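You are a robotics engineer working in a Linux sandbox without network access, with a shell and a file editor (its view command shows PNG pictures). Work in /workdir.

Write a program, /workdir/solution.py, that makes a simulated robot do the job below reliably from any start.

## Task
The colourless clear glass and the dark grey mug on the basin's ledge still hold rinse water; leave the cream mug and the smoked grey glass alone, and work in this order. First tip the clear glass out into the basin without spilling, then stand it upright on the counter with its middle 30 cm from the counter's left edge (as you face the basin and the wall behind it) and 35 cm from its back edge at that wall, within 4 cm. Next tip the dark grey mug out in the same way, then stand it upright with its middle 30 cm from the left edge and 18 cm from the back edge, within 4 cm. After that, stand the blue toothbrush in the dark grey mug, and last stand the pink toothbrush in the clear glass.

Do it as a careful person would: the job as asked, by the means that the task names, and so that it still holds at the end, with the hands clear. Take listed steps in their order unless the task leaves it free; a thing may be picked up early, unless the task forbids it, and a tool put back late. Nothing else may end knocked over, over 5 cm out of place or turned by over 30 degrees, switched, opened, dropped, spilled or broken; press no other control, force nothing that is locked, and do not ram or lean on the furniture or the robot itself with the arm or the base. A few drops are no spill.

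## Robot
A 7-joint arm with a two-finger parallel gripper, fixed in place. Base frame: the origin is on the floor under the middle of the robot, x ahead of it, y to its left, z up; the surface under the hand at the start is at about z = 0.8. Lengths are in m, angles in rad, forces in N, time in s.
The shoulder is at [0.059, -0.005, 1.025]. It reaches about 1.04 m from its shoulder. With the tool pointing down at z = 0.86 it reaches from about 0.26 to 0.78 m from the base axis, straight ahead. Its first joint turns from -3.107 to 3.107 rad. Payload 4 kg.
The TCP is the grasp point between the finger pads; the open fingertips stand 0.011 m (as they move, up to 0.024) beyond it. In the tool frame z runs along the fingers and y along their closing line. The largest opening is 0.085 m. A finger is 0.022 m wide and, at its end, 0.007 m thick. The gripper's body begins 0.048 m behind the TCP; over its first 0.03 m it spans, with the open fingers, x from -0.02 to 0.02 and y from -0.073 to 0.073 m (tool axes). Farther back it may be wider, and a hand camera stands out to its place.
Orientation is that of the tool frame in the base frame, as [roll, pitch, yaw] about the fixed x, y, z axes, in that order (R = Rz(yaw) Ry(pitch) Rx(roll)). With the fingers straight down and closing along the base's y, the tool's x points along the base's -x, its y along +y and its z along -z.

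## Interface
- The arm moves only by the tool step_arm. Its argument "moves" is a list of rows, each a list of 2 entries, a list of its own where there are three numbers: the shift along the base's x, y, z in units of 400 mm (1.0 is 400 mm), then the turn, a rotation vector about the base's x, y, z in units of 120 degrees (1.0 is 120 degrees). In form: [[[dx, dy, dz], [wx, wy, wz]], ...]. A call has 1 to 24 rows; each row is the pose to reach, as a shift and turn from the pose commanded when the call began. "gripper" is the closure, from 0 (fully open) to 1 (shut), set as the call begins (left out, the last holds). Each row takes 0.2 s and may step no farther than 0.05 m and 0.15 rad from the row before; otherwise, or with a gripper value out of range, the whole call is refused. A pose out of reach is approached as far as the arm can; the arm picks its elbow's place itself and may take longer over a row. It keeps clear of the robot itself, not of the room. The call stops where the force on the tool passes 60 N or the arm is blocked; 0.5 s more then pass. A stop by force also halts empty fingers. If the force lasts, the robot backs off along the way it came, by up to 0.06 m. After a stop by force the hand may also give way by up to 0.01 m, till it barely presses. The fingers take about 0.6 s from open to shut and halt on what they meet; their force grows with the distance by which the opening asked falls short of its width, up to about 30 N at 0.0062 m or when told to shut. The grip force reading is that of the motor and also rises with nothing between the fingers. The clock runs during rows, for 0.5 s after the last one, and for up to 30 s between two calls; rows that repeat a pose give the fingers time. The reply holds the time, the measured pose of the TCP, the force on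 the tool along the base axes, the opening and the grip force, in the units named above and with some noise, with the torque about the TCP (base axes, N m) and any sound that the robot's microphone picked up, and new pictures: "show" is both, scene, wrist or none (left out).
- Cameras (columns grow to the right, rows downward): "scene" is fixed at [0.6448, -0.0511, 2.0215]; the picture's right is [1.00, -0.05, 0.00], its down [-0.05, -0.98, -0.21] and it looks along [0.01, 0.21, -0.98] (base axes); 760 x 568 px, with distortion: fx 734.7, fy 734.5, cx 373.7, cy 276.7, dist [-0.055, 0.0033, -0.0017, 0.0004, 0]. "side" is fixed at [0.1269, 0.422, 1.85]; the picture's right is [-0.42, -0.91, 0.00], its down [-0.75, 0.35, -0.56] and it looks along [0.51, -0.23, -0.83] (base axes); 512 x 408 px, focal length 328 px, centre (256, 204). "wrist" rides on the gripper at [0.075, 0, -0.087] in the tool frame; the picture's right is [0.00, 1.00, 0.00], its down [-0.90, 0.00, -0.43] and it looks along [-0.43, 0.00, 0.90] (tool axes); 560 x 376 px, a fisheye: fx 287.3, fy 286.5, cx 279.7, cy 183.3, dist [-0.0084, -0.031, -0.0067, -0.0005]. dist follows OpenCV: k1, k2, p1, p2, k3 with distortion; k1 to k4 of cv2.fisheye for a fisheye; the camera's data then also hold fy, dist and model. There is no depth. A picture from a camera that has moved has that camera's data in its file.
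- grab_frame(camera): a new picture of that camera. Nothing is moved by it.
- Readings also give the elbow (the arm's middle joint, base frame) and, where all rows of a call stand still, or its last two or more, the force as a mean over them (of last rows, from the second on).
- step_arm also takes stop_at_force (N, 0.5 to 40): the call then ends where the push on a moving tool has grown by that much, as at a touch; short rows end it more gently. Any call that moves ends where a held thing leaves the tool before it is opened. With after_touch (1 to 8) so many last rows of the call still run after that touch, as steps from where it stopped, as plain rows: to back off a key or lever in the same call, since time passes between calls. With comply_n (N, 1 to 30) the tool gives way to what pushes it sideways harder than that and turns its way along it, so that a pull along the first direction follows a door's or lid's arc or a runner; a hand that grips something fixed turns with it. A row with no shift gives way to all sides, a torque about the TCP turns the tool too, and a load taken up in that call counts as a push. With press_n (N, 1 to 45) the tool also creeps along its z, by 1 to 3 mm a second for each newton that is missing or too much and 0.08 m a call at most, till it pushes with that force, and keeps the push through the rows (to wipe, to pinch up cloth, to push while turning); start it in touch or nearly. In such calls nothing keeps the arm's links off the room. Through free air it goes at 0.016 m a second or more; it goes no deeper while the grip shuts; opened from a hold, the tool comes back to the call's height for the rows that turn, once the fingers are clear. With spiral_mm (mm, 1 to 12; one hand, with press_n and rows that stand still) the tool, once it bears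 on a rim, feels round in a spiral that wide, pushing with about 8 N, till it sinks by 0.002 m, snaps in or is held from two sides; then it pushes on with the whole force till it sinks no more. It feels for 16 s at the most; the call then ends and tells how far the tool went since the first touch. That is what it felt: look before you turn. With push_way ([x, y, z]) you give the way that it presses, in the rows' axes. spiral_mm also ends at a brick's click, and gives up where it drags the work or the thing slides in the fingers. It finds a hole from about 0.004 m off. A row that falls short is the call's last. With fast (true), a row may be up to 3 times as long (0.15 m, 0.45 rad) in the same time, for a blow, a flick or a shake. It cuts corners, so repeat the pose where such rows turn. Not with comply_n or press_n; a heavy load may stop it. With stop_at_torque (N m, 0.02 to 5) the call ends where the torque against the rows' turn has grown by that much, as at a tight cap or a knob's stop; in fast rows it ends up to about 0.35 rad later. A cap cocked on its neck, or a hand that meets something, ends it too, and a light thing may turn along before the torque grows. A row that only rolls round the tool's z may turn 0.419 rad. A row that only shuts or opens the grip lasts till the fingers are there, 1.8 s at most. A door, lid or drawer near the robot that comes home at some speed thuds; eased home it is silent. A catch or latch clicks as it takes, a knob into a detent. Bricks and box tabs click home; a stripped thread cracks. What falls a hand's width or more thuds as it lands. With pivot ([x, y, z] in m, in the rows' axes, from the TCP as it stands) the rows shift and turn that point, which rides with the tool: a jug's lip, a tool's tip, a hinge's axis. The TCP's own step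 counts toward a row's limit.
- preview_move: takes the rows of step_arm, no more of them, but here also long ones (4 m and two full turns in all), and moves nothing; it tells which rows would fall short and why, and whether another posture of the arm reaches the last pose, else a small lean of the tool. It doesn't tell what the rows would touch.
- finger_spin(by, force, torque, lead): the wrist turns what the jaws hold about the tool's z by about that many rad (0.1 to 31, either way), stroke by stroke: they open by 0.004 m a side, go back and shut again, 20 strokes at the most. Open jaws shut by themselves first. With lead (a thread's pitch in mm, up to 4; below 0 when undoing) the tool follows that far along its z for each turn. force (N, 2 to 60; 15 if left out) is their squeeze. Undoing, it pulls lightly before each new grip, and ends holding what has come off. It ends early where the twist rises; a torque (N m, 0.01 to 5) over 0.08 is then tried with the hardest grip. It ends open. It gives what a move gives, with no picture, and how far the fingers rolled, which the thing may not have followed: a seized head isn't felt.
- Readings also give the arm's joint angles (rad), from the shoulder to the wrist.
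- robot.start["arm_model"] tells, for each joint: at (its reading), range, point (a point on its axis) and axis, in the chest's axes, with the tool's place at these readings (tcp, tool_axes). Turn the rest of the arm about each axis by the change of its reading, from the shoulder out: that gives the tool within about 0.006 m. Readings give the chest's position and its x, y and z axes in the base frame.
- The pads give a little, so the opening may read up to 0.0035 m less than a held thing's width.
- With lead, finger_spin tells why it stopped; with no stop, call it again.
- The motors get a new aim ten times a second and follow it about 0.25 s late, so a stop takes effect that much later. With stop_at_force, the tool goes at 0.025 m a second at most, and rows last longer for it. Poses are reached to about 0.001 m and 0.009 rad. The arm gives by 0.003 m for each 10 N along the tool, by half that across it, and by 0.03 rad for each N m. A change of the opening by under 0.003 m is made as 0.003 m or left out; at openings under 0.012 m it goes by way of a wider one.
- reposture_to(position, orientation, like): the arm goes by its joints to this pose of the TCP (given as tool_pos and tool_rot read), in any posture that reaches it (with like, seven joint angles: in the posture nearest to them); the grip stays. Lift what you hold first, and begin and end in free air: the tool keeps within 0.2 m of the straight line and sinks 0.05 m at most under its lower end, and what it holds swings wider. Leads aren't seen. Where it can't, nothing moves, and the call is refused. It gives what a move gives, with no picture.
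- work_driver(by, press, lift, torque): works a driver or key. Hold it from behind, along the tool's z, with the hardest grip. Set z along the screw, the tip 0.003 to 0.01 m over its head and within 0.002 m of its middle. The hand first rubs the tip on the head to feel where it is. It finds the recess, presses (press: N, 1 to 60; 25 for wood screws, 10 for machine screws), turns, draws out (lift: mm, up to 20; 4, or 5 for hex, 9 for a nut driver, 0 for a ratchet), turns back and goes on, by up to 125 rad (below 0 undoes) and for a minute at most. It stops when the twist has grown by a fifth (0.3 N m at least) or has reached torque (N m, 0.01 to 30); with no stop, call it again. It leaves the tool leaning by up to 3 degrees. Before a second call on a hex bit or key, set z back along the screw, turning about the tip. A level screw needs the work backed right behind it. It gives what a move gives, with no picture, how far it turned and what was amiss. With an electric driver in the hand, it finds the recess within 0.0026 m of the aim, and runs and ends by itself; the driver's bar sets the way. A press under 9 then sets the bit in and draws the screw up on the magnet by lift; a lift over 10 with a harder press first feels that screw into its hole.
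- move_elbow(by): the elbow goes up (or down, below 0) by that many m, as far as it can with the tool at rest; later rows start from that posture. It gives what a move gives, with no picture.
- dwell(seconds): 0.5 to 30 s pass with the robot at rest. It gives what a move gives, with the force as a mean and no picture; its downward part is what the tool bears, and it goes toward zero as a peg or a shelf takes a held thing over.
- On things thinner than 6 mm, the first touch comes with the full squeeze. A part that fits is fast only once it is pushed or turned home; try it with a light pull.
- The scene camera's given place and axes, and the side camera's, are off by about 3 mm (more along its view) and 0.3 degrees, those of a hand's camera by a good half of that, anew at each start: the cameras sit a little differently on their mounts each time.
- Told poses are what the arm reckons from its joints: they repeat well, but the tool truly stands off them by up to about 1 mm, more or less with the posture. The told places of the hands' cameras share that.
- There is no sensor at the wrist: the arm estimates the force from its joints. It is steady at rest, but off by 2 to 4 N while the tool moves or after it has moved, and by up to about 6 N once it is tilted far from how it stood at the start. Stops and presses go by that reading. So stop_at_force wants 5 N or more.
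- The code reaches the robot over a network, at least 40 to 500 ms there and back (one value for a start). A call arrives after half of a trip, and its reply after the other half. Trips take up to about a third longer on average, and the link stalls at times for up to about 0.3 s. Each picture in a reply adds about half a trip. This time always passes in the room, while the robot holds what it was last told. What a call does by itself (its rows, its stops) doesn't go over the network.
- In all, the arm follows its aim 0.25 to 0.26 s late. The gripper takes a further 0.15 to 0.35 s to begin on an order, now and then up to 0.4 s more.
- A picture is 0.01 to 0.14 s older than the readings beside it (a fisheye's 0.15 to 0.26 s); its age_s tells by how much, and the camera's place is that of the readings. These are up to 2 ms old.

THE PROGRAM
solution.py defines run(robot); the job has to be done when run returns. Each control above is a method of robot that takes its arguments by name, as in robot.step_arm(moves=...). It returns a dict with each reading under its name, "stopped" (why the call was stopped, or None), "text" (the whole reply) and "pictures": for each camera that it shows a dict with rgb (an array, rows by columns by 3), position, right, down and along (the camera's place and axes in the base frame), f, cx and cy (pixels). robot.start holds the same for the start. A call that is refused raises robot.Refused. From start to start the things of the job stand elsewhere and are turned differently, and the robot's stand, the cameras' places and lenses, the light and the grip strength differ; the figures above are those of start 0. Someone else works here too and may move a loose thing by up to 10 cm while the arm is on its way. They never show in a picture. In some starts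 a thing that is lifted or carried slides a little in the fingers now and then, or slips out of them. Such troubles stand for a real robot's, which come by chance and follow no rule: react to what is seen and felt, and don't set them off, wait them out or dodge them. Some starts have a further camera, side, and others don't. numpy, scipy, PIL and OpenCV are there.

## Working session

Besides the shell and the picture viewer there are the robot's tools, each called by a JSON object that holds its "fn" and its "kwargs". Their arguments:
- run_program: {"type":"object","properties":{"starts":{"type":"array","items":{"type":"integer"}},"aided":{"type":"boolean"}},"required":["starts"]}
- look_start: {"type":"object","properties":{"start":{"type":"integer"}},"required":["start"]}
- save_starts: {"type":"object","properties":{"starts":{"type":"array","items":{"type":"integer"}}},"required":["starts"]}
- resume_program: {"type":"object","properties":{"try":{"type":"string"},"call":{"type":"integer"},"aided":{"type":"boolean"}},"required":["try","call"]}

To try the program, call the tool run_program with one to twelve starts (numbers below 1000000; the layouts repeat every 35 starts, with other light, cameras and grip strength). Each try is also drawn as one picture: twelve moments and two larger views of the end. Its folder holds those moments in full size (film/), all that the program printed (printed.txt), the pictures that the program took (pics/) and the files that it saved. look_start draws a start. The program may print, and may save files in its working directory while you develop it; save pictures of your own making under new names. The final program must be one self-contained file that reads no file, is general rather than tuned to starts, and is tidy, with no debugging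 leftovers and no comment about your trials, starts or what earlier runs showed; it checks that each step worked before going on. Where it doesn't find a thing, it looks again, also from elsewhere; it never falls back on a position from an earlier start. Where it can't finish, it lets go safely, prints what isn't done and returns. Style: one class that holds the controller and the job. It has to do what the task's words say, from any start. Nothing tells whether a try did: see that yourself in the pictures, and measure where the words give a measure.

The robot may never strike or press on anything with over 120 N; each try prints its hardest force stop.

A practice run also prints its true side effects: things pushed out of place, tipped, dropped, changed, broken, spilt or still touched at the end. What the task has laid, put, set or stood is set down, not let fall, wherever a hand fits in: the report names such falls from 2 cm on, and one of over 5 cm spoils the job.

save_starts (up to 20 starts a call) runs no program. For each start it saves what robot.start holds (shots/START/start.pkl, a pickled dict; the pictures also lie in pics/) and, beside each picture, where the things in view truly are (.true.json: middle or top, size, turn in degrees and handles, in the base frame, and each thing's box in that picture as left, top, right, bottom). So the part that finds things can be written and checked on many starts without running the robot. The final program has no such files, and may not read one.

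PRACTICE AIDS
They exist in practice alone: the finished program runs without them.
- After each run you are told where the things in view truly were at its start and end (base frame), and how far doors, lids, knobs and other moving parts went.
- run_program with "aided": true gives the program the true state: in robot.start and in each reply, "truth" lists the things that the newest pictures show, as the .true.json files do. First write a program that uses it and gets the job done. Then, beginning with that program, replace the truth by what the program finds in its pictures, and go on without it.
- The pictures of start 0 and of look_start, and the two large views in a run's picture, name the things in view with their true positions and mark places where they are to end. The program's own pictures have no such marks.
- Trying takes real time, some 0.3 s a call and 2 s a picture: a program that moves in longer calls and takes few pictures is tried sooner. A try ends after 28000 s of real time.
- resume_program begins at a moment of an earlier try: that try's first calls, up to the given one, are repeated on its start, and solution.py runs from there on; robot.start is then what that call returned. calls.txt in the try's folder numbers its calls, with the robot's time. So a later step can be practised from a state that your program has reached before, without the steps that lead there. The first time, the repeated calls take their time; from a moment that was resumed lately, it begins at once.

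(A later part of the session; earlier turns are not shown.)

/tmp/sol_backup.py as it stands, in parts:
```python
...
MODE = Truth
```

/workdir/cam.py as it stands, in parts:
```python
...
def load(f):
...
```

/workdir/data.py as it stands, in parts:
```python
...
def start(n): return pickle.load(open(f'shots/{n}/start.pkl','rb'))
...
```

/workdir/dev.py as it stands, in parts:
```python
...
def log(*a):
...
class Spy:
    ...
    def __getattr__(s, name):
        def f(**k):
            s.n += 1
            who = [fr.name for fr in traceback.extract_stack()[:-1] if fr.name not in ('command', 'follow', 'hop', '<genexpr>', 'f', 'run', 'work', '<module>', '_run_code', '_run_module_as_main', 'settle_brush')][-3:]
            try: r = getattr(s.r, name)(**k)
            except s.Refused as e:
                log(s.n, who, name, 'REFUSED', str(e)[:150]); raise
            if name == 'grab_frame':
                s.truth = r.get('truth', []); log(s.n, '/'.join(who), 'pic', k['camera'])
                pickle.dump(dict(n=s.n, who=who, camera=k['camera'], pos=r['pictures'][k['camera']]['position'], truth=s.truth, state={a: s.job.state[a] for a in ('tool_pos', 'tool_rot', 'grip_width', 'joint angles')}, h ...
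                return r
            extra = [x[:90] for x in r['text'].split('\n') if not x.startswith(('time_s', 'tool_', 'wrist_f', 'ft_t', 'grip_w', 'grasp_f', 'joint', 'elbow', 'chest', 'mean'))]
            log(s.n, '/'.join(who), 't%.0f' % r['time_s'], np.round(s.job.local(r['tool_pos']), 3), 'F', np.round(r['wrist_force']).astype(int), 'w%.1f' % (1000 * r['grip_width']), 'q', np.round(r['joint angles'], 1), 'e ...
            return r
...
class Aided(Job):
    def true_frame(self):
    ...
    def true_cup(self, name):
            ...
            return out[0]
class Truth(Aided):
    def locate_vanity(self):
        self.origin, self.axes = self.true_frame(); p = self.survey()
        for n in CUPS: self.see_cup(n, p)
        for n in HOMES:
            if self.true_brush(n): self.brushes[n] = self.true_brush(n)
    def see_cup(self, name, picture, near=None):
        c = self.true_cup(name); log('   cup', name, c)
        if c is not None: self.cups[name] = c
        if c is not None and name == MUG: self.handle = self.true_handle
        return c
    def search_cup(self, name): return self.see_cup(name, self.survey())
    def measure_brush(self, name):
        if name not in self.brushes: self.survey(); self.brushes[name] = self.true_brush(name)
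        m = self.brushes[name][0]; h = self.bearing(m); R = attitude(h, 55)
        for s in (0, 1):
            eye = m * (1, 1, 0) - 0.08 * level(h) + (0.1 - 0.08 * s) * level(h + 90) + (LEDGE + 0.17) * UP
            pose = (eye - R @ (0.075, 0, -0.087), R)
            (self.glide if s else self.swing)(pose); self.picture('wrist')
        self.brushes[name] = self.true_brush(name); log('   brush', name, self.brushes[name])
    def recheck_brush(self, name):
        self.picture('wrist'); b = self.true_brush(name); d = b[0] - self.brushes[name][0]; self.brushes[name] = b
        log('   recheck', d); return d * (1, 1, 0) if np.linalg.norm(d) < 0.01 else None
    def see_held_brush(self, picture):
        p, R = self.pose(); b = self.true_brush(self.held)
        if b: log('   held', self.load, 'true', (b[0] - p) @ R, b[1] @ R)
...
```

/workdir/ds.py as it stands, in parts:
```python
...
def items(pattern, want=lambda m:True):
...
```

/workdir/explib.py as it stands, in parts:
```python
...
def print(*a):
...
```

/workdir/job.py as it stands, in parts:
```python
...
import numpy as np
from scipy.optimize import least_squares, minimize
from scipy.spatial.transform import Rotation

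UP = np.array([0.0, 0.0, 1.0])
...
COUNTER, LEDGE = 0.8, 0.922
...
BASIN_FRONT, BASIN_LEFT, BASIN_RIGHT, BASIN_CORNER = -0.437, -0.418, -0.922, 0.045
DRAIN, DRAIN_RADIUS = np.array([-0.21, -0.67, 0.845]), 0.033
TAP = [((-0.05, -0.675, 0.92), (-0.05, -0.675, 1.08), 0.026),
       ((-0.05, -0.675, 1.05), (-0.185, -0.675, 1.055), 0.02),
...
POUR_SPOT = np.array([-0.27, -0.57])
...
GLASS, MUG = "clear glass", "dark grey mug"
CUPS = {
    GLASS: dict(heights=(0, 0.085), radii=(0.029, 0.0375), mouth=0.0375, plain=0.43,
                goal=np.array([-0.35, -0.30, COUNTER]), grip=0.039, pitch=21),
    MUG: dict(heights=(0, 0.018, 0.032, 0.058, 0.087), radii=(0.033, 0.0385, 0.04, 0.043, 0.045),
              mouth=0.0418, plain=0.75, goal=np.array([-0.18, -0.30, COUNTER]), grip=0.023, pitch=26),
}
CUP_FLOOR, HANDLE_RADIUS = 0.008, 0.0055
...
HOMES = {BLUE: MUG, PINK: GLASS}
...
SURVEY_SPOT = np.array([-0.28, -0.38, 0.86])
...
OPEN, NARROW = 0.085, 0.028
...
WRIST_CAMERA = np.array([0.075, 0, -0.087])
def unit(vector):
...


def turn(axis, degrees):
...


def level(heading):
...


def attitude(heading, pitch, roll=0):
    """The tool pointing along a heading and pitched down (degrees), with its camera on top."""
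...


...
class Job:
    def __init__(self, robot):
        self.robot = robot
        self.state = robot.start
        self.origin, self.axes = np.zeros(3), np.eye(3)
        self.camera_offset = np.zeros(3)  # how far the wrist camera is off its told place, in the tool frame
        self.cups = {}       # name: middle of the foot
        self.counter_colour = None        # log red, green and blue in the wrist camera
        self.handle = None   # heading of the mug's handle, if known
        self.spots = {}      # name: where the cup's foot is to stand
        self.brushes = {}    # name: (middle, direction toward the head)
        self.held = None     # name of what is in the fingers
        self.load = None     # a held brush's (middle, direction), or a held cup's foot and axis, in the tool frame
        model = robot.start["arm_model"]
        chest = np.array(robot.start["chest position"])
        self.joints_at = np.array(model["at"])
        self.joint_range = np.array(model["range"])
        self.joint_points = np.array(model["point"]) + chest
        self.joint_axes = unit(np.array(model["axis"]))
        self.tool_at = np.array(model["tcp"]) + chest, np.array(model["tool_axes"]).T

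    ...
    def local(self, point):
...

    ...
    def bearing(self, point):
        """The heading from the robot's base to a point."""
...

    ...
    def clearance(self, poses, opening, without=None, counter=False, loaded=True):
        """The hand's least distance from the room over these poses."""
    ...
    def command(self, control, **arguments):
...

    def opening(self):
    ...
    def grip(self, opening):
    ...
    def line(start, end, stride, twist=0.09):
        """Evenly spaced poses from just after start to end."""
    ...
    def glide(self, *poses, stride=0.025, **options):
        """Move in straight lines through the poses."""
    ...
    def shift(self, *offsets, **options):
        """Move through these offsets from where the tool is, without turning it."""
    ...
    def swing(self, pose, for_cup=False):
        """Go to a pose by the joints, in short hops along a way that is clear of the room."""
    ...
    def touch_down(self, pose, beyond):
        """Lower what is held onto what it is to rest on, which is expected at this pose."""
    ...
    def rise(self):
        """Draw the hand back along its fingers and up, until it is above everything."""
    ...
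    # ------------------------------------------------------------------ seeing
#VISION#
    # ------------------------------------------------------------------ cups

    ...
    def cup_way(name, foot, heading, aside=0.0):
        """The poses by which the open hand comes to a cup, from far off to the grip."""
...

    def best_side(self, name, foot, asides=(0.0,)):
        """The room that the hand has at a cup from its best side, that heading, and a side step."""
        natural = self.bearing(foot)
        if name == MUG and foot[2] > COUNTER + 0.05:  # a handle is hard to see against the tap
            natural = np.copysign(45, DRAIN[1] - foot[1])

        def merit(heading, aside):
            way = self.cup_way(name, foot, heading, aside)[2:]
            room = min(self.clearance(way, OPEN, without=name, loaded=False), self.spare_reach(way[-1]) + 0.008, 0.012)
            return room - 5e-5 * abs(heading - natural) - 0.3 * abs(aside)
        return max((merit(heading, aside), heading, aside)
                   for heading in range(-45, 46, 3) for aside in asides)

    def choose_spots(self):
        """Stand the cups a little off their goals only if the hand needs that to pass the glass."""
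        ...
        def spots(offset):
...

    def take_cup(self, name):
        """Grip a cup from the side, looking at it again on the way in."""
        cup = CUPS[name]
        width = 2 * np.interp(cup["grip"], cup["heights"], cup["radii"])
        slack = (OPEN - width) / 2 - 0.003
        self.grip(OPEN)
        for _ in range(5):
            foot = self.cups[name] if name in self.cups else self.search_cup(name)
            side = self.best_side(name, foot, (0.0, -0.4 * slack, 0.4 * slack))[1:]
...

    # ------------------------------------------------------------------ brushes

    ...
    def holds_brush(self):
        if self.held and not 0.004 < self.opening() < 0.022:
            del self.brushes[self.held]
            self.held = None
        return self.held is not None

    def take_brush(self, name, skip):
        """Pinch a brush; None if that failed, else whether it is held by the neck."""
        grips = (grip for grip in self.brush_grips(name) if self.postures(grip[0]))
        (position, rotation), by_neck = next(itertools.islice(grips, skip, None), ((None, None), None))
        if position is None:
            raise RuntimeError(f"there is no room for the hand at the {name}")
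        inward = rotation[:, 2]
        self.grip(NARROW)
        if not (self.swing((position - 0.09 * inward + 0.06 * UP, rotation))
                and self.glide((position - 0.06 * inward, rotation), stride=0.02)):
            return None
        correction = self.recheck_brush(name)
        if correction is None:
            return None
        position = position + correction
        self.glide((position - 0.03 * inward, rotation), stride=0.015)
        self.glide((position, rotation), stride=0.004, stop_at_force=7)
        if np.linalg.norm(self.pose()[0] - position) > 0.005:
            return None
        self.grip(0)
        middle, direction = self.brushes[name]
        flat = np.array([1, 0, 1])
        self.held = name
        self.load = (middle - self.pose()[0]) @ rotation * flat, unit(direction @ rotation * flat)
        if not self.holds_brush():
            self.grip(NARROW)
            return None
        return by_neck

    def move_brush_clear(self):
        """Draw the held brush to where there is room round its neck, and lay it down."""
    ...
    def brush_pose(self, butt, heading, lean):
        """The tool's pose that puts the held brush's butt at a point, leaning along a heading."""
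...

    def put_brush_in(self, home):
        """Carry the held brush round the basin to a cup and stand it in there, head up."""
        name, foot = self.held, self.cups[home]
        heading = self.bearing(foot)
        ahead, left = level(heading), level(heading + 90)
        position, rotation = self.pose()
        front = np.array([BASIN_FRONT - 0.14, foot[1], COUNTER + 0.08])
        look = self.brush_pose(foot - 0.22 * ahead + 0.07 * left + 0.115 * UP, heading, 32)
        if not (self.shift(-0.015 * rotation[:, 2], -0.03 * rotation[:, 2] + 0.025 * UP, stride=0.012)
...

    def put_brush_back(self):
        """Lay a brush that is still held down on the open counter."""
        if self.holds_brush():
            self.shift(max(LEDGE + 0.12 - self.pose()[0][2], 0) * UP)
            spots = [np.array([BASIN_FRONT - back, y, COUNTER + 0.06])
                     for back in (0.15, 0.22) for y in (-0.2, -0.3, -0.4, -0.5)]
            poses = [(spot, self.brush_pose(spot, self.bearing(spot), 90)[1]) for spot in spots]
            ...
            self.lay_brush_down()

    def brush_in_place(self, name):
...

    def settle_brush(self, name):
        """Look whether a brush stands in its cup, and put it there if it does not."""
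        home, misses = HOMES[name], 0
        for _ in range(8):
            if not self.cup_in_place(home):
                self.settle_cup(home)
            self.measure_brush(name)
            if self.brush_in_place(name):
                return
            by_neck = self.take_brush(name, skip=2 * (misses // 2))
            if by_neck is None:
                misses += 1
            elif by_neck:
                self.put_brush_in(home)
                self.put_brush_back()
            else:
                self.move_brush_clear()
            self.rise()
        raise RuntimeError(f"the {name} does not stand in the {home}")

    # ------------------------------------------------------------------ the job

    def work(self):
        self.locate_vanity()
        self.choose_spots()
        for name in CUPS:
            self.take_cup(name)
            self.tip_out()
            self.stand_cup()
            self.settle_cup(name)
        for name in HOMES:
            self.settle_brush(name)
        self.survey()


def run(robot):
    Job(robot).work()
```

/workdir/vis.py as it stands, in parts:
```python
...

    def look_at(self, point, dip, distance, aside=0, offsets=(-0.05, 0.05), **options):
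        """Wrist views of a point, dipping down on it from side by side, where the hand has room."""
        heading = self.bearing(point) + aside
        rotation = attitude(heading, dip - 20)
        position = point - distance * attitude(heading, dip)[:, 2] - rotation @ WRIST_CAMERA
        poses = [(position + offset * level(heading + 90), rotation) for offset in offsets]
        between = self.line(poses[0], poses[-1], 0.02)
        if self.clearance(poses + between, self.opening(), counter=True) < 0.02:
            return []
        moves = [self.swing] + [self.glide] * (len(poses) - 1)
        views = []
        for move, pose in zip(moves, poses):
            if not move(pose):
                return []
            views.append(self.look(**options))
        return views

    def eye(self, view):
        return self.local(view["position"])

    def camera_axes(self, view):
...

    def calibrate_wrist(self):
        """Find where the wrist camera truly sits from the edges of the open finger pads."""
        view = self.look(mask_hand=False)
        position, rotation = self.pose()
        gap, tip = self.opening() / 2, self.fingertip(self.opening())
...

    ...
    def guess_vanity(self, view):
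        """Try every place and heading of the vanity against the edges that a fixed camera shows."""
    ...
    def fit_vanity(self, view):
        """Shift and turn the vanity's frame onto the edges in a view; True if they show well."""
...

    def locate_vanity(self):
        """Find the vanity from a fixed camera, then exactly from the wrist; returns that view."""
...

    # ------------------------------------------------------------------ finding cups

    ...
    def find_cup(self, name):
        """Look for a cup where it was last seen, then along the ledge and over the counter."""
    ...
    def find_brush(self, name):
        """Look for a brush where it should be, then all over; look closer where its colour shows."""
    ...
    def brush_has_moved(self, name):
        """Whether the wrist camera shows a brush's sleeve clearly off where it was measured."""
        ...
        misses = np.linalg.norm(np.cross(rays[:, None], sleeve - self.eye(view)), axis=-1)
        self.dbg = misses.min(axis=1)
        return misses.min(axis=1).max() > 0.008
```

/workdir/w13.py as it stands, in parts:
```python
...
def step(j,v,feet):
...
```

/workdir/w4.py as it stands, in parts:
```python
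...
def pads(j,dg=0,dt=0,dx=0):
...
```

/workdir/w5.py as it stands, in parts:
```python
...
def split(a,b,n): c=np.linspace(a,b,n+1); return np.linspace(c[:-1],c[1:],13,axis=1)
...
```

View /workdir/v/a.png

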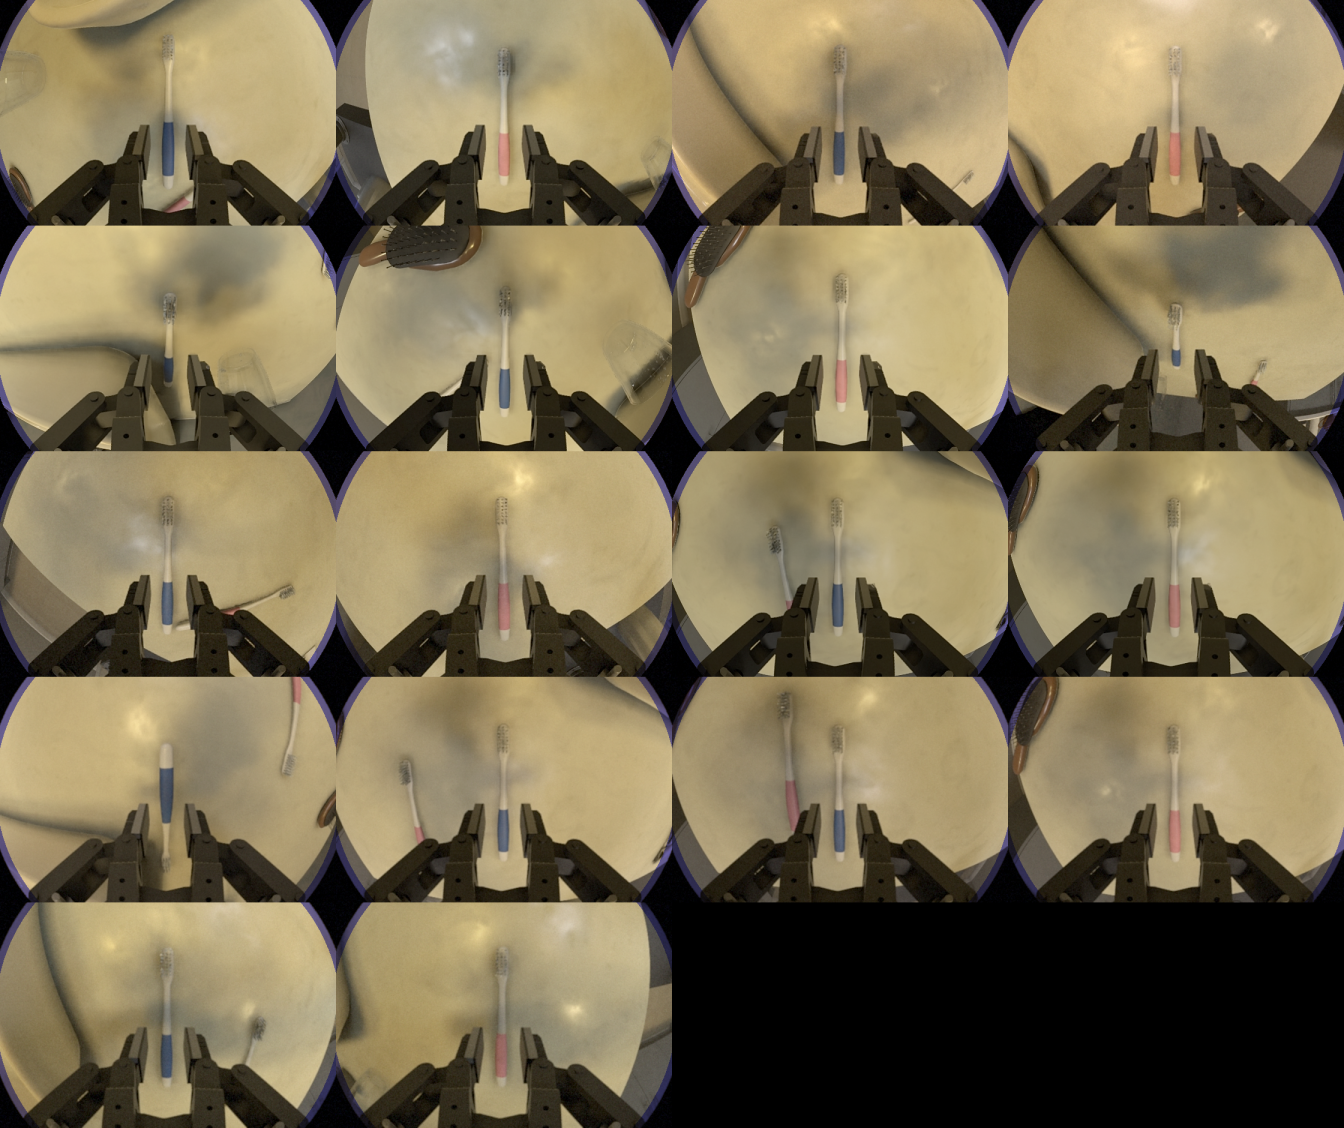

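```bash
cd /workdir && cp job.py job_ctx3.py && python3 - <<'P'
s=open('job.py').read().replace('#VISION#\n',open('vis.py').read()+'\n')
def rep(a,b,n=1):
    global s
    assert s.count(a)==n,(s.count(a),a); s=s.replace(a,b)
def between(a,b,new):
    global s
    i=s.index(a); k=s.index(b,i); s=s[:i]+new+s[k:]
rep("from scipy.optimize import least_squares, minimize\n","")
rep("DRAIN, DRAIN_RADIUS = np.array([-0.21, -0.67, 0.845]), 0.033\n","BASIN_MIDDLE = (BASIN_LEFT + BASIN_RIGHT) / 2\n")
rep("DRAIN[1]","BASIN_MIDDLE",2)
rep("        self.dbg = misses.min(axis=1)\n","")
between("        self.cups = {}       # name","        model = robot",'''        self.counter_colour = None        # log red, green and blue in the wrist camera
        self.cups = {}        # name: middle of the foot
        self.handle = None    # heading of the mug's handle if known; from the hand's heading while held
        self.emptied = set()  # names of the cups that have been tipped out
        self.spots = {}       # name: where the cup's foot is to stand
        self.brushes = {}     # name: (middle, direction toward the head)
        self.held = None      # name of what is in the fingers
        self.load = None      # a held brush's (middle, direction) or cup's (foot, axis), in the tool frame
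''')
between("    def look_at(","    def eye(",'''    def look_at(self, point, dip, distance, aside=0, offsets=(-0.05, 0.05), **options):
        """Wrist views of a point from side by side, dipping down on it from where the hand has room."""
        heading = self.bearing(point) + aside
        rotation = attitude(heading, dip - 20)
        for farther in (0, 0.04, 0.08, 0.12):
            position = point - (distance + farther) * attitude(heading, dip)[:, 2] - rotation @ WRIST_CAMERA
            poses = [(position + offset * level(heading + 90), rotation) for offset in offsets]
            way = poses[:1] + self.line(poses[0], poses[-1], 0.02)
            if self.clearance(way, self.opening(), counter=True) > 0.025:
                break
        else:
            return []
        views = []
        for pose in poses:
            if not (self.glide(pose) if views else self.swing(pose)):
                break
            views.append(self.look(**options))
        return views

''')
rep('''    def calibrate_wrist(self):
        """Find where the wrist camera truly sits from the edges of the open finger pads."""
        view = self.look(mask_hand=False)
''','''    def calibrate_wrist(self, view):
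        """Find where the wrist camera truly sits from the edges of the open finger pads."""
''')
between("    def locate_vanity(","    # ------------------------------------------------------------------ finding cups",'''    def glimpse_vanity(self):
        """Find the vanity roughly from a fixed camera, with the arm turned aside if it is in the way."""
        cameras = [camera for camera in ("scene", "side") if camera in self.robot.start["pictures"]]
        for swerve in (0, 30, -60):
            position, rotation = self.pose()
            base, spin = self.local(np.zeros(3)), turn(UP, swerve)
            self.glide((base + spin @ (position - base), spin @ rotation))
            for camera in cameras:
                view = self.look(camera)
                self.guess_vanity(view)
                if self.fit_vanity(view):
                    return
        raise RuntimeError("the vanity is not to be seen")

    def locate_vanity(self):
        """Find the vanity exactly from the wrist camera, and note the counter's colour in it."""
        self.glimpse_vanity()
        for dip, aside in ((55, 0), (60, -20), (60, 20)):
            for first in self.look_at(SURVEY_SPOT, dip, 0.43, aside, offsets=(0,), mask_hand=False):
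                self.calibrate_wrist(first)
                view = self.look()
                if self.fit_vanity(view):
                    green = view["logs"][..., 1]
                    self.counter_colour = np.median(view["logs"][green > np.nanpercentile(green, 60)], axis=0)
                    return
        raise RuntimeError("the wrist camera does not show the vanity")

''')
rep('''    def best_side(self, name, foot, asides=(0.0,)):''','''    def best_side(self, name, foot, asides=(0.0,), failed=()):''')
rep('''            return room - 5e-5 * abs(heading - natural) - 0.3 * abs(aside)
''','''            return (room - 5e-5 * abs(heading - natural) - 0.3 * abs(aside)
                    - 0.004 * sum(abs(heading - other) < 7 for other in failed))
''')
between("    def take_cup(","    # ------------------------------------------------------------------ brushes",'''    def take_cup(self, name, failed):
        """Grip a cup from the side, looking at it again on the way in; notes a heading that fails."""
        cup, foot = CUPS[name], self.cups[name]
        width = 2 * np.interp(cup["grip"], cup["heights"], cup["radii"])
        slack = (OPEN - width) / 2 - 0.003
        _, heading, aside = self.best_side(name, foot, (0.0, -0.4 * slack, 0.4 * slack), failed)
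        way = self.cup_way(name, foot, heading, aside)
        failed.append(heading)
        self.grip(OPEN)
        if not self.swing(way[0], for_cup=True):
            return False
        for index in (1, 2):
            self.glide(way[index])
            seen = self.see_cup(name, [self.look()], foot)
            if seen is None or np.linalg.norm(seen - foot) > 0.015:
                break
            foot, way = seen, self.cup_way(name, seen, heading, aside)
        else:
            if self.glide(*way[2:], stride=0.005, stop_at_force=9):
                self.grip(0)
                if abs(self.opening() - width) < 0.007:
                    position, rotation = self.pose()
                    self.held = name
                    self.load = (foot - position) @ rotation * (1, 0, 1), UP @ rotation
                    if name == MUG:
                        self.handle = 0 if self.handle is None else self.handle - heading
                    failed.pop()
                    return True
                self.grip(OPEN)
        self.glide(*[pose for pose in way[:0:-1] if pose[0][2] > self.pose()[0][2]], way[0], stride=0.012)
        return False

    def carry(self, *poses, **options):
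        """Move with a cup in the hand, and make sure that it is still there."""
        reached = self.glide(*poses, **options)
        if self.opening() < 0.045:
            name, self.held = self.held, None
            raise RuntimeError(f"the {name} slipped out of the fingers")
        if not reached:
            raise RuntimeError(f"the arm was stopped while it carried the {self.held}")

    def lift_cup(self):
        """Lift the held cup above the basin's rim; from the ledge, away from the tap and the wall."""
        position, rotation = self.pose()
        if position[2] < LEDGE:
            self.carry((position + (LEDGE - COUNTER + 0.04) * UP, rotation), stride=0.015)
        else:
            away = np.array([0, np.sign(position[1] - BASIN_MIDDLE), 0])
            self.carry((position + (-0.008, 0, 0.01) + 0.005 * away, rotation), stride=0.004)
            self.carry((position + (-0.03, 0, 0.018) + 0.022 * away, rotation), stride=0.007)

    def tip_out(self):
        """Roll the held cup over, its mouth low over the basin, let it drain and roll it back."""
        foot, axis = self.load
        cup = CUPS[self.held]
        mouth = foot + cup["heights"][-1] * axis
        heading = np.clip(self.bearing(np.r_[POUR_SPOT, 0]), -10, 10)
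        way = []
        for share in np.linspace(0, 1, 23):
            rotation = attitude(heading, cup["pitch"] + share * (18 - cup["pitch"]), 135 * share)
            way.append((np.r_[POUR_SPOT, LEDGE + 0.115 - 0.057 * share] - rotation @ mouth, rotation))
        self.carry(way[0], stride=0.02)
        self.carry(*way[1:], stride=0.04)
        self.command("dwell", seconds=2)
        self.emptied.add(self.held)
        self.carry(*way[-2::-1], stride=0.04)

    def stand_cup(self):
        """Stand the held cup on its spot and draw the hand away."""
        name, spot = self.held, self.spots[self.held]
        heading = self.best_side(name, spot)[1]
        way = self.cup_way(name, spot, heading)
        rotation = way[-1][1]
        position = spot - rotation @ self.load[0]
        above = position + (LEDGE - COUNTER + 0.05) * UP, rotation
        self.swing(above, for_cup=True)
        self.carry(above, (position + 0.02 * UP, rotation), stride=0.02)
        self.touch_down((position, rotation), beyond=0.02)
        self.grip(OPEN)
        self.held, self.cups[name] = None, spot
        if name == MUG:
            self.handle += heading
        self.shift(*[pose[0] - way[-1][0] for pose in way[-2:0:-1]], stride=0.012)

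    def cup_in_place(self, name):
        return name in self.cups and np.linalg.norm(self.cups[name] - CUPS[name]["goal"]) < 0.031

    def settle_cup(self, name):
        """Tip a cup out if it holds water and stand it on its spot, until it is seen to stand there."""
        failed = []
        for _ in range(7):
            self.find_cup(name)
            if name in self.emptied and self.cup_in_place(name):
                return
            if self.take_cup(name, failed):
                self.lift_cup()
                if name not in self.emptied:
                    self.tip_out()
                self.stand_cup()
        raise RuntimeError(f"the {name} does not stand on its spot")

''')
rep('''            del self.brushes[self.held]
            self.held = None
''','''            self.brushes[self.held] = self.pose()[0] * (1, 1, 0) + COUNTER * UP, level(0)
            self.held = None
''')
rep('''        """Pinch a brush; None if that failed, else whether it is held by the neck."""''','''        """Pinch a brush, passing over the first ways; None if that failed, else whether by the neck."""''')
between("        if not (self.swing((position - 0.09 * inward","        self.glide((position - 0.03 * inward",'''        if not (self.swing((position - 0.09 * inward + 0.06 * UP, rotation))
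                and self.glide((position - 0.06 * inward, rotation), stride=0.02)
                and not self.brush_has_moved(name)):
            return None
''')
between("    def put_brush_in(","    def put_brush_back(",'''    def cup_has_moved(self, name):
        """Whether the wrist camera shows a cup clearly off where it was measured."""
        before = self.cups[name]
        self.see_cup(name, [self.look()], before)
        return np.linalg.norm(self.cups[name] - before) > 0.012

    def put_brush_in(self, home):
        """Carry the held brush round the basin to a cup and stand it in there, head up."""
        name, foot = self.held, self.cups[home]
        heading = self.bearing(foot)
        ahead, left = level(heading), level(heading + 90)
        inward, direction = self.pose()[1][:, 2], self.brushes[name][1]
        lift = (0.12 * direction,) if direction[2] > 0.5 else (-0.015 * inward, 0.025 * UP - 0.03 * inward)
        front = np.array([BASIN_FRONT - 0.14, foot[1], COUNTER + 0.08])
        before = self.brush_pose(foot - 0.22 * ahead + 0.07 * left + 0.115 * UP, heading, 32)
        if not (self.shift(*lift, stride=0.012) and self.swing((front, attitude(heading, 90)))
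                and self.swing(before) and self.holds_brush()):
            return
        if self.see_cup(home, [self.look()], foot) is None or not self.cup_in_place(home):
            return
        foot, rim, lean = self.cups[home], CUPS[home]["heights"][-1], 25
        above, entry, rest = (self.brush_pose(foot + offset, heading, lean) for offset in (
            (rim + 0.035) * UP, (rim + 0.012) * UP, (CUP_FLOOR + 0.004) * UP - 0.015 * ahead))
        if not self.glide(above) or self.cup_has_moved(home) or not self.glide(entry, stride=0.01):
            return
        self.glide(rest, stride=0.005, stop_at_force=6)
        position, rotation = self.pose()
        if position[2] < rest[0][2] + 0.015 and not self.cup_has_moved(home) and self.holds_brush():
            self.brushes[name] = position + rotation @ self.load[0], rotation @ self.load[1]
            self.grip(NARROW)
            self.held = None
            self.shift(-0.05 * rotation[:, 2], -0.09 * rotation[:, 2] + 0.06 * UP, stride=0.015)

''')
between("    def settle_brush(","def run(robot)",'''    def settle_brush(self, name):
        """Put a brush into its cup, until it is seen to stand there."""
        home, misses = HOMES[name], 0
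        for _ in range(10):
            self.find_brush(name)
            if self.brush_in_place(name):
                return
            by_neck = self.take_brush(name, skip=2 * (misses // 2))
            if by_neck is None:
                misses += 1
            elif by_neck:
                self.put_brush_in(home)
            else:
                self.move_brush_clear()
            brought_back = self.holds_brush()
            self.let_go()
            if brought_back:
                self.settle_cup(home)
        raise RuntimeError(f"the {name} does not stand in the {home}")

    # ------------------------------------------------------------------ the job

    def find_things(self):
        self.locate_vanity()
        for name in HOMES:
            self.find_brush(name)
        self.find_cup(MUG)
        self.choose_spots()

    def check_all(self):
        """Look at everything once more, and put right what has been moved meanwhile."""
        for name, home in HOMES.items():
            self.settle_cup(home)
            self.settle_brush(name)

    def let_go(self):
        """Set down whatever is in the fingers, and lift the hand clear."""
        try:
            if self.held in CUPS:
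                self.stand_cup()
            else:
                self.put_brush_back()
        except (RuntimeError, self.robot.Refused):
            if self.held:
                self.touch_down(self.pose(), beyond=0.3)
                self.grip(OPEN)
                self.held = None
        self.rise()

    def attempt(self, step, *arguments):
        """Do a step, starting it anew after a trouble; False if it cannot be done."""
        for _ in range(3):
            try:
                step(*arguments)
                return True
            except (RuntimeError, self.robot.Refused) as trouble:
                print(f"Trouble: {trouble}")
                self.let_go()
        return False

    def work(self):
        steps = [("find the things", self.find_things)]
        steps += [(f"tip out the {name} and stand it on the counter", self.settle_cup, name) for name in CUPS]
        steps += [(f"stand the {name} in the {home}", self.settle_brush, name) for name, home in HOMES.items()]
        steps += [("check that everything is still in place", self.check_all)]
        while steps and self.attempt(*steps[0][1:]):
            steps.pop(0)
        print("Not done: " + "; ".join(step[0] for step in steps) if steps else "The job is done.")


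''')
open('job.py','w').write(s)
P
cat > mk.sh <<'E'
#!/bin/bash
# mk.sh [MODE] : job.py (+ dev harness) -> solution.py
cd /workdir; cp job.py solution.py
if [ -n "$1" ]; then cat dev.py >> solution.py; echo "MODE = $1" >> solution.py; fi
E
python3 - <<'P'
s=open('/workdir/dev.py').read()
i=s.index('class Truth(Aided):'); k=s.index('def run(robot):')
s=s[:i]+'''class Real(Aided):
    "the real program; logs what it sees beside the truth (if there is one)"
    def truly(self, f):
        if not self.robot.start.get('truth'): return None
        keep = self.origin, self.axes
        try: return f()
        finally: self.origin, self.axes = keep
    def locate_vanity(self):
        super().locate_vanity()
        if self.robot.start.get('truth'):
            O, V = self.true_frame(); c = np.array([-.3, -.45, 0])
            log('   VANITY err', ((self.origin + self.axes @ c - O - V @ c) @ V * 1000)[:2].round(1), 'deg %.2f' % np.degrees(np.arctan2(*(V.T @ self.axes)[1::-1, 0])), 'cam', (self.camera_offset * 1000).round(1))
    def cup_fits(self, name, views, near, within):
        self.fits = super().cup_fits(name, views, near, within); return self.fits
    def see_cup(self, name, views, near, within=0.12):
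        self.fits = []; r = super().see_cup(name, views, near, within)
        t = self.true_cup(name) if self.robot.truth else None
        e = lambda p: '?' if t is None else '%.0f' % (1000 * np.linalg.norm((p - t)[:2]))
        log('   CUP', name.split()[-1], sys._getframe(1).f_code.co_name, len(views), 'NONE' if r is None else '%s err %s' % (r.round(3), e(r)), '| fits', ' '.join('%.2f@%s' % (sc, e(p)) for p, sc in self.fits))
        return r
    def see_handle(self, views):
        super().see_handle(views); log('   HANDLE', self.handle, getattr(self, 'true_handle', None))
    def brush_score(self, *a):
        sc = super().brush_score(*a); self.sc.append(round(float(sc), 2)); return sc
    def nearest_brush(self, p):
        B = [t for t in self.robot.truth if t['name'] == 'toothbrush']
        if not B: return None
        t = min(B, key=lambda t: np.linalg.norm(self.local(t['centre']) - p)); m, h = self.local(t['centre']), self.local(t['handles'][0])
        return m, unit(m - h), t['tilt']
    def see_brush(self, name, views):
        self.sc = []; r = super().see_brush(name, views); o = 'NONE'
        if r:
            m, d = self.brushes[name]; o = '%s %s' % (m.round(3), d.round(2)); t = self.nearest_brush(m)
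            if t: o += ' err %s dir %s tilt %s' % ((1000 * (m - t[0])).round(), (d - t[1]).round(2), t[2])
        log('   BRUSH', name.split()[0], len(views), o, self.sc); return r
    def look(self, *a, **k):
        v = super().look(*a, **k)
        if self.held in HOMES and self.robot.truth:
            p, R = self.pose(); t = self.nearest_brush(p)
            if t: log('   HELD', (1000 * ((t[0] - p) @ R - self.load[0])).round(), (t[1] @ R - self.load[1]).round(2))
        return v
    def let_go(self):
        if sys.exc_info()[0]: log('   TROUBLE', traceback.format_exc()[-500:])
        super().let_go()
'''+s[k:]
s=s.replace("'settle_brush')][-3:]","'settle_brush', 'attempt', 'look', '<listcomp>')][-3:]")
s=s.replace("            extra = [","            if name == 'dwell' and k['seconds'] == 0.5: return r\n            extra = [")
open('/workdir/dev.py','w').write(s)
P
./mk.sh Real && python3 -m pyflakes job.py
```

```text
python3.13: No module named pyflakes
```

{"fn": "run_program", "kwargs": {"starts": [0,13], "aided": true}}

```text
start 0: the program ran to its end; ended at 707 s after 435 calls; force stops 0; side effects: none; picture: runs/012_start0/film.png
truly, at the start (base frame, m): clear glass middle [0.922, 0.166, 0.965], turned -179.0 degrees; basin middle [0.781, -0.05, 0.861], turned -90.0 degrees; left counter top top [0.73, 0.36, 0.8], turned -90.0 degrees; mug middle [0.947, 0.013, 0.966], turned -40.0 degrees; toothbrush middle [0.501, 0.374, 0.808], turned 89.0 degrees; toothbrush middle [0.372, 0.388, 0.808], turned 30.0 degrees; towel middle [0.322, -0.35, 0.81], its own corners [[0.232, -0.162, 0.808], [0.192, -0.523, 0.809], [0.432, -0.531, 0.805], [0.431, -0.166, 0.804]], 46% lying open
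truly, at the end (base frame, m): clear glass middle [0.631, 0.322, 0.843], turned -156.0 degrees; basin middle [0.781, -0.05, 0.861], turned -90.0 degrees; left counter top top [0.73, 0.36, 0.8], turned -90.0 degrees; mug middle [0.835, 0.312, 0.844], turned -32.0 degrees; toothbrush middle [0.844, 0.332, 0.882], turned 24.0 degrees; toothbrush middle [0.656, 0.332, 0.889], turned 27.0 degrees; hairbrush middle [0.526, 0.563, 0.82], turned -42.0 degrees; top left vanity drawer middle [0.4, 0.41, 0.678], slid to 0.0 (shut 0.0, open 0.465)
truly, parts that move: pop-up plug slides from 0 (shut) to 11 (open) mm: -0 at the start, -0 to -0 on the way, -0 at the end; tap lever turns from 0 (shut) to 24 (open) degrees: -0 at the start, -0 to -0 on the way, -0 at the end; tap heat collar turns from -45 (shut) to 45 (open) degrees: -33 at the start, -33 to -33 on the way, -33 at the end; top left vanity drawer slides from 0 (shut) to 465 (open) mm: 0 at the start, 0 to 0 on the way, 0 at the end
The job is done.

start 13: the program ran to its end; ended at 714 s after 421 calls; force stops 0; side effects: none; picture: runs/012_start13/film.png
truly, at the start (base frame, m): clear glass middle [0.96, 0.108, 0.965], turned -96.0 degrees; basin middle [0.781, -0.1, 0.861], turned -90.0 degrees; left counter top top [0.73, 0.31, 0.8], turned -90.0 degrees; mug middle [0.947, -0.037, 0.966], turned -40.0 degrees; toothbrush middle [0.497, 0.167, 0.808], turned 5.0 degrees; toothbrush middle [0.402, 0.257, 0.808], turned -144.0 degrees
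truly, at the end (base frame, m): clear glass middle [0.663, 0.261, 0.843], turned -75.0 degrees; basin middle [0.781, -0.1, 0.861], turned -90.0 degrees; left counter top top [0.73, 0.31, 0.8], turned -90.0 degrees; mug middle [0.83, 0.259, 0.844], turned -40.0 degrees; toothbrush middle [0.846, 0.256, 0.879], turned -6.0 degrees; toothbrush middle [0.688, 0.273, 0.889], turned 19.0 degrees; hairbrush middle [0.526, 0.513, 0.82], turned -42.0 degrees
truly, parts that move: pop-up plug slides from 0 (shut) to 11 (open) mm: -0 at the start, -0 to -0 on the way, -0 at the end; tap lever turns from 0 (shut) to 24 (open) degrees: -0 at the start, -0 to -0 on the way, -0 at the end; tap heat collar turns from -45 (shut) to 45 (open) degrees: -33 at the start, -33 to -33 on the way, -33 at the end
The job is done.
```

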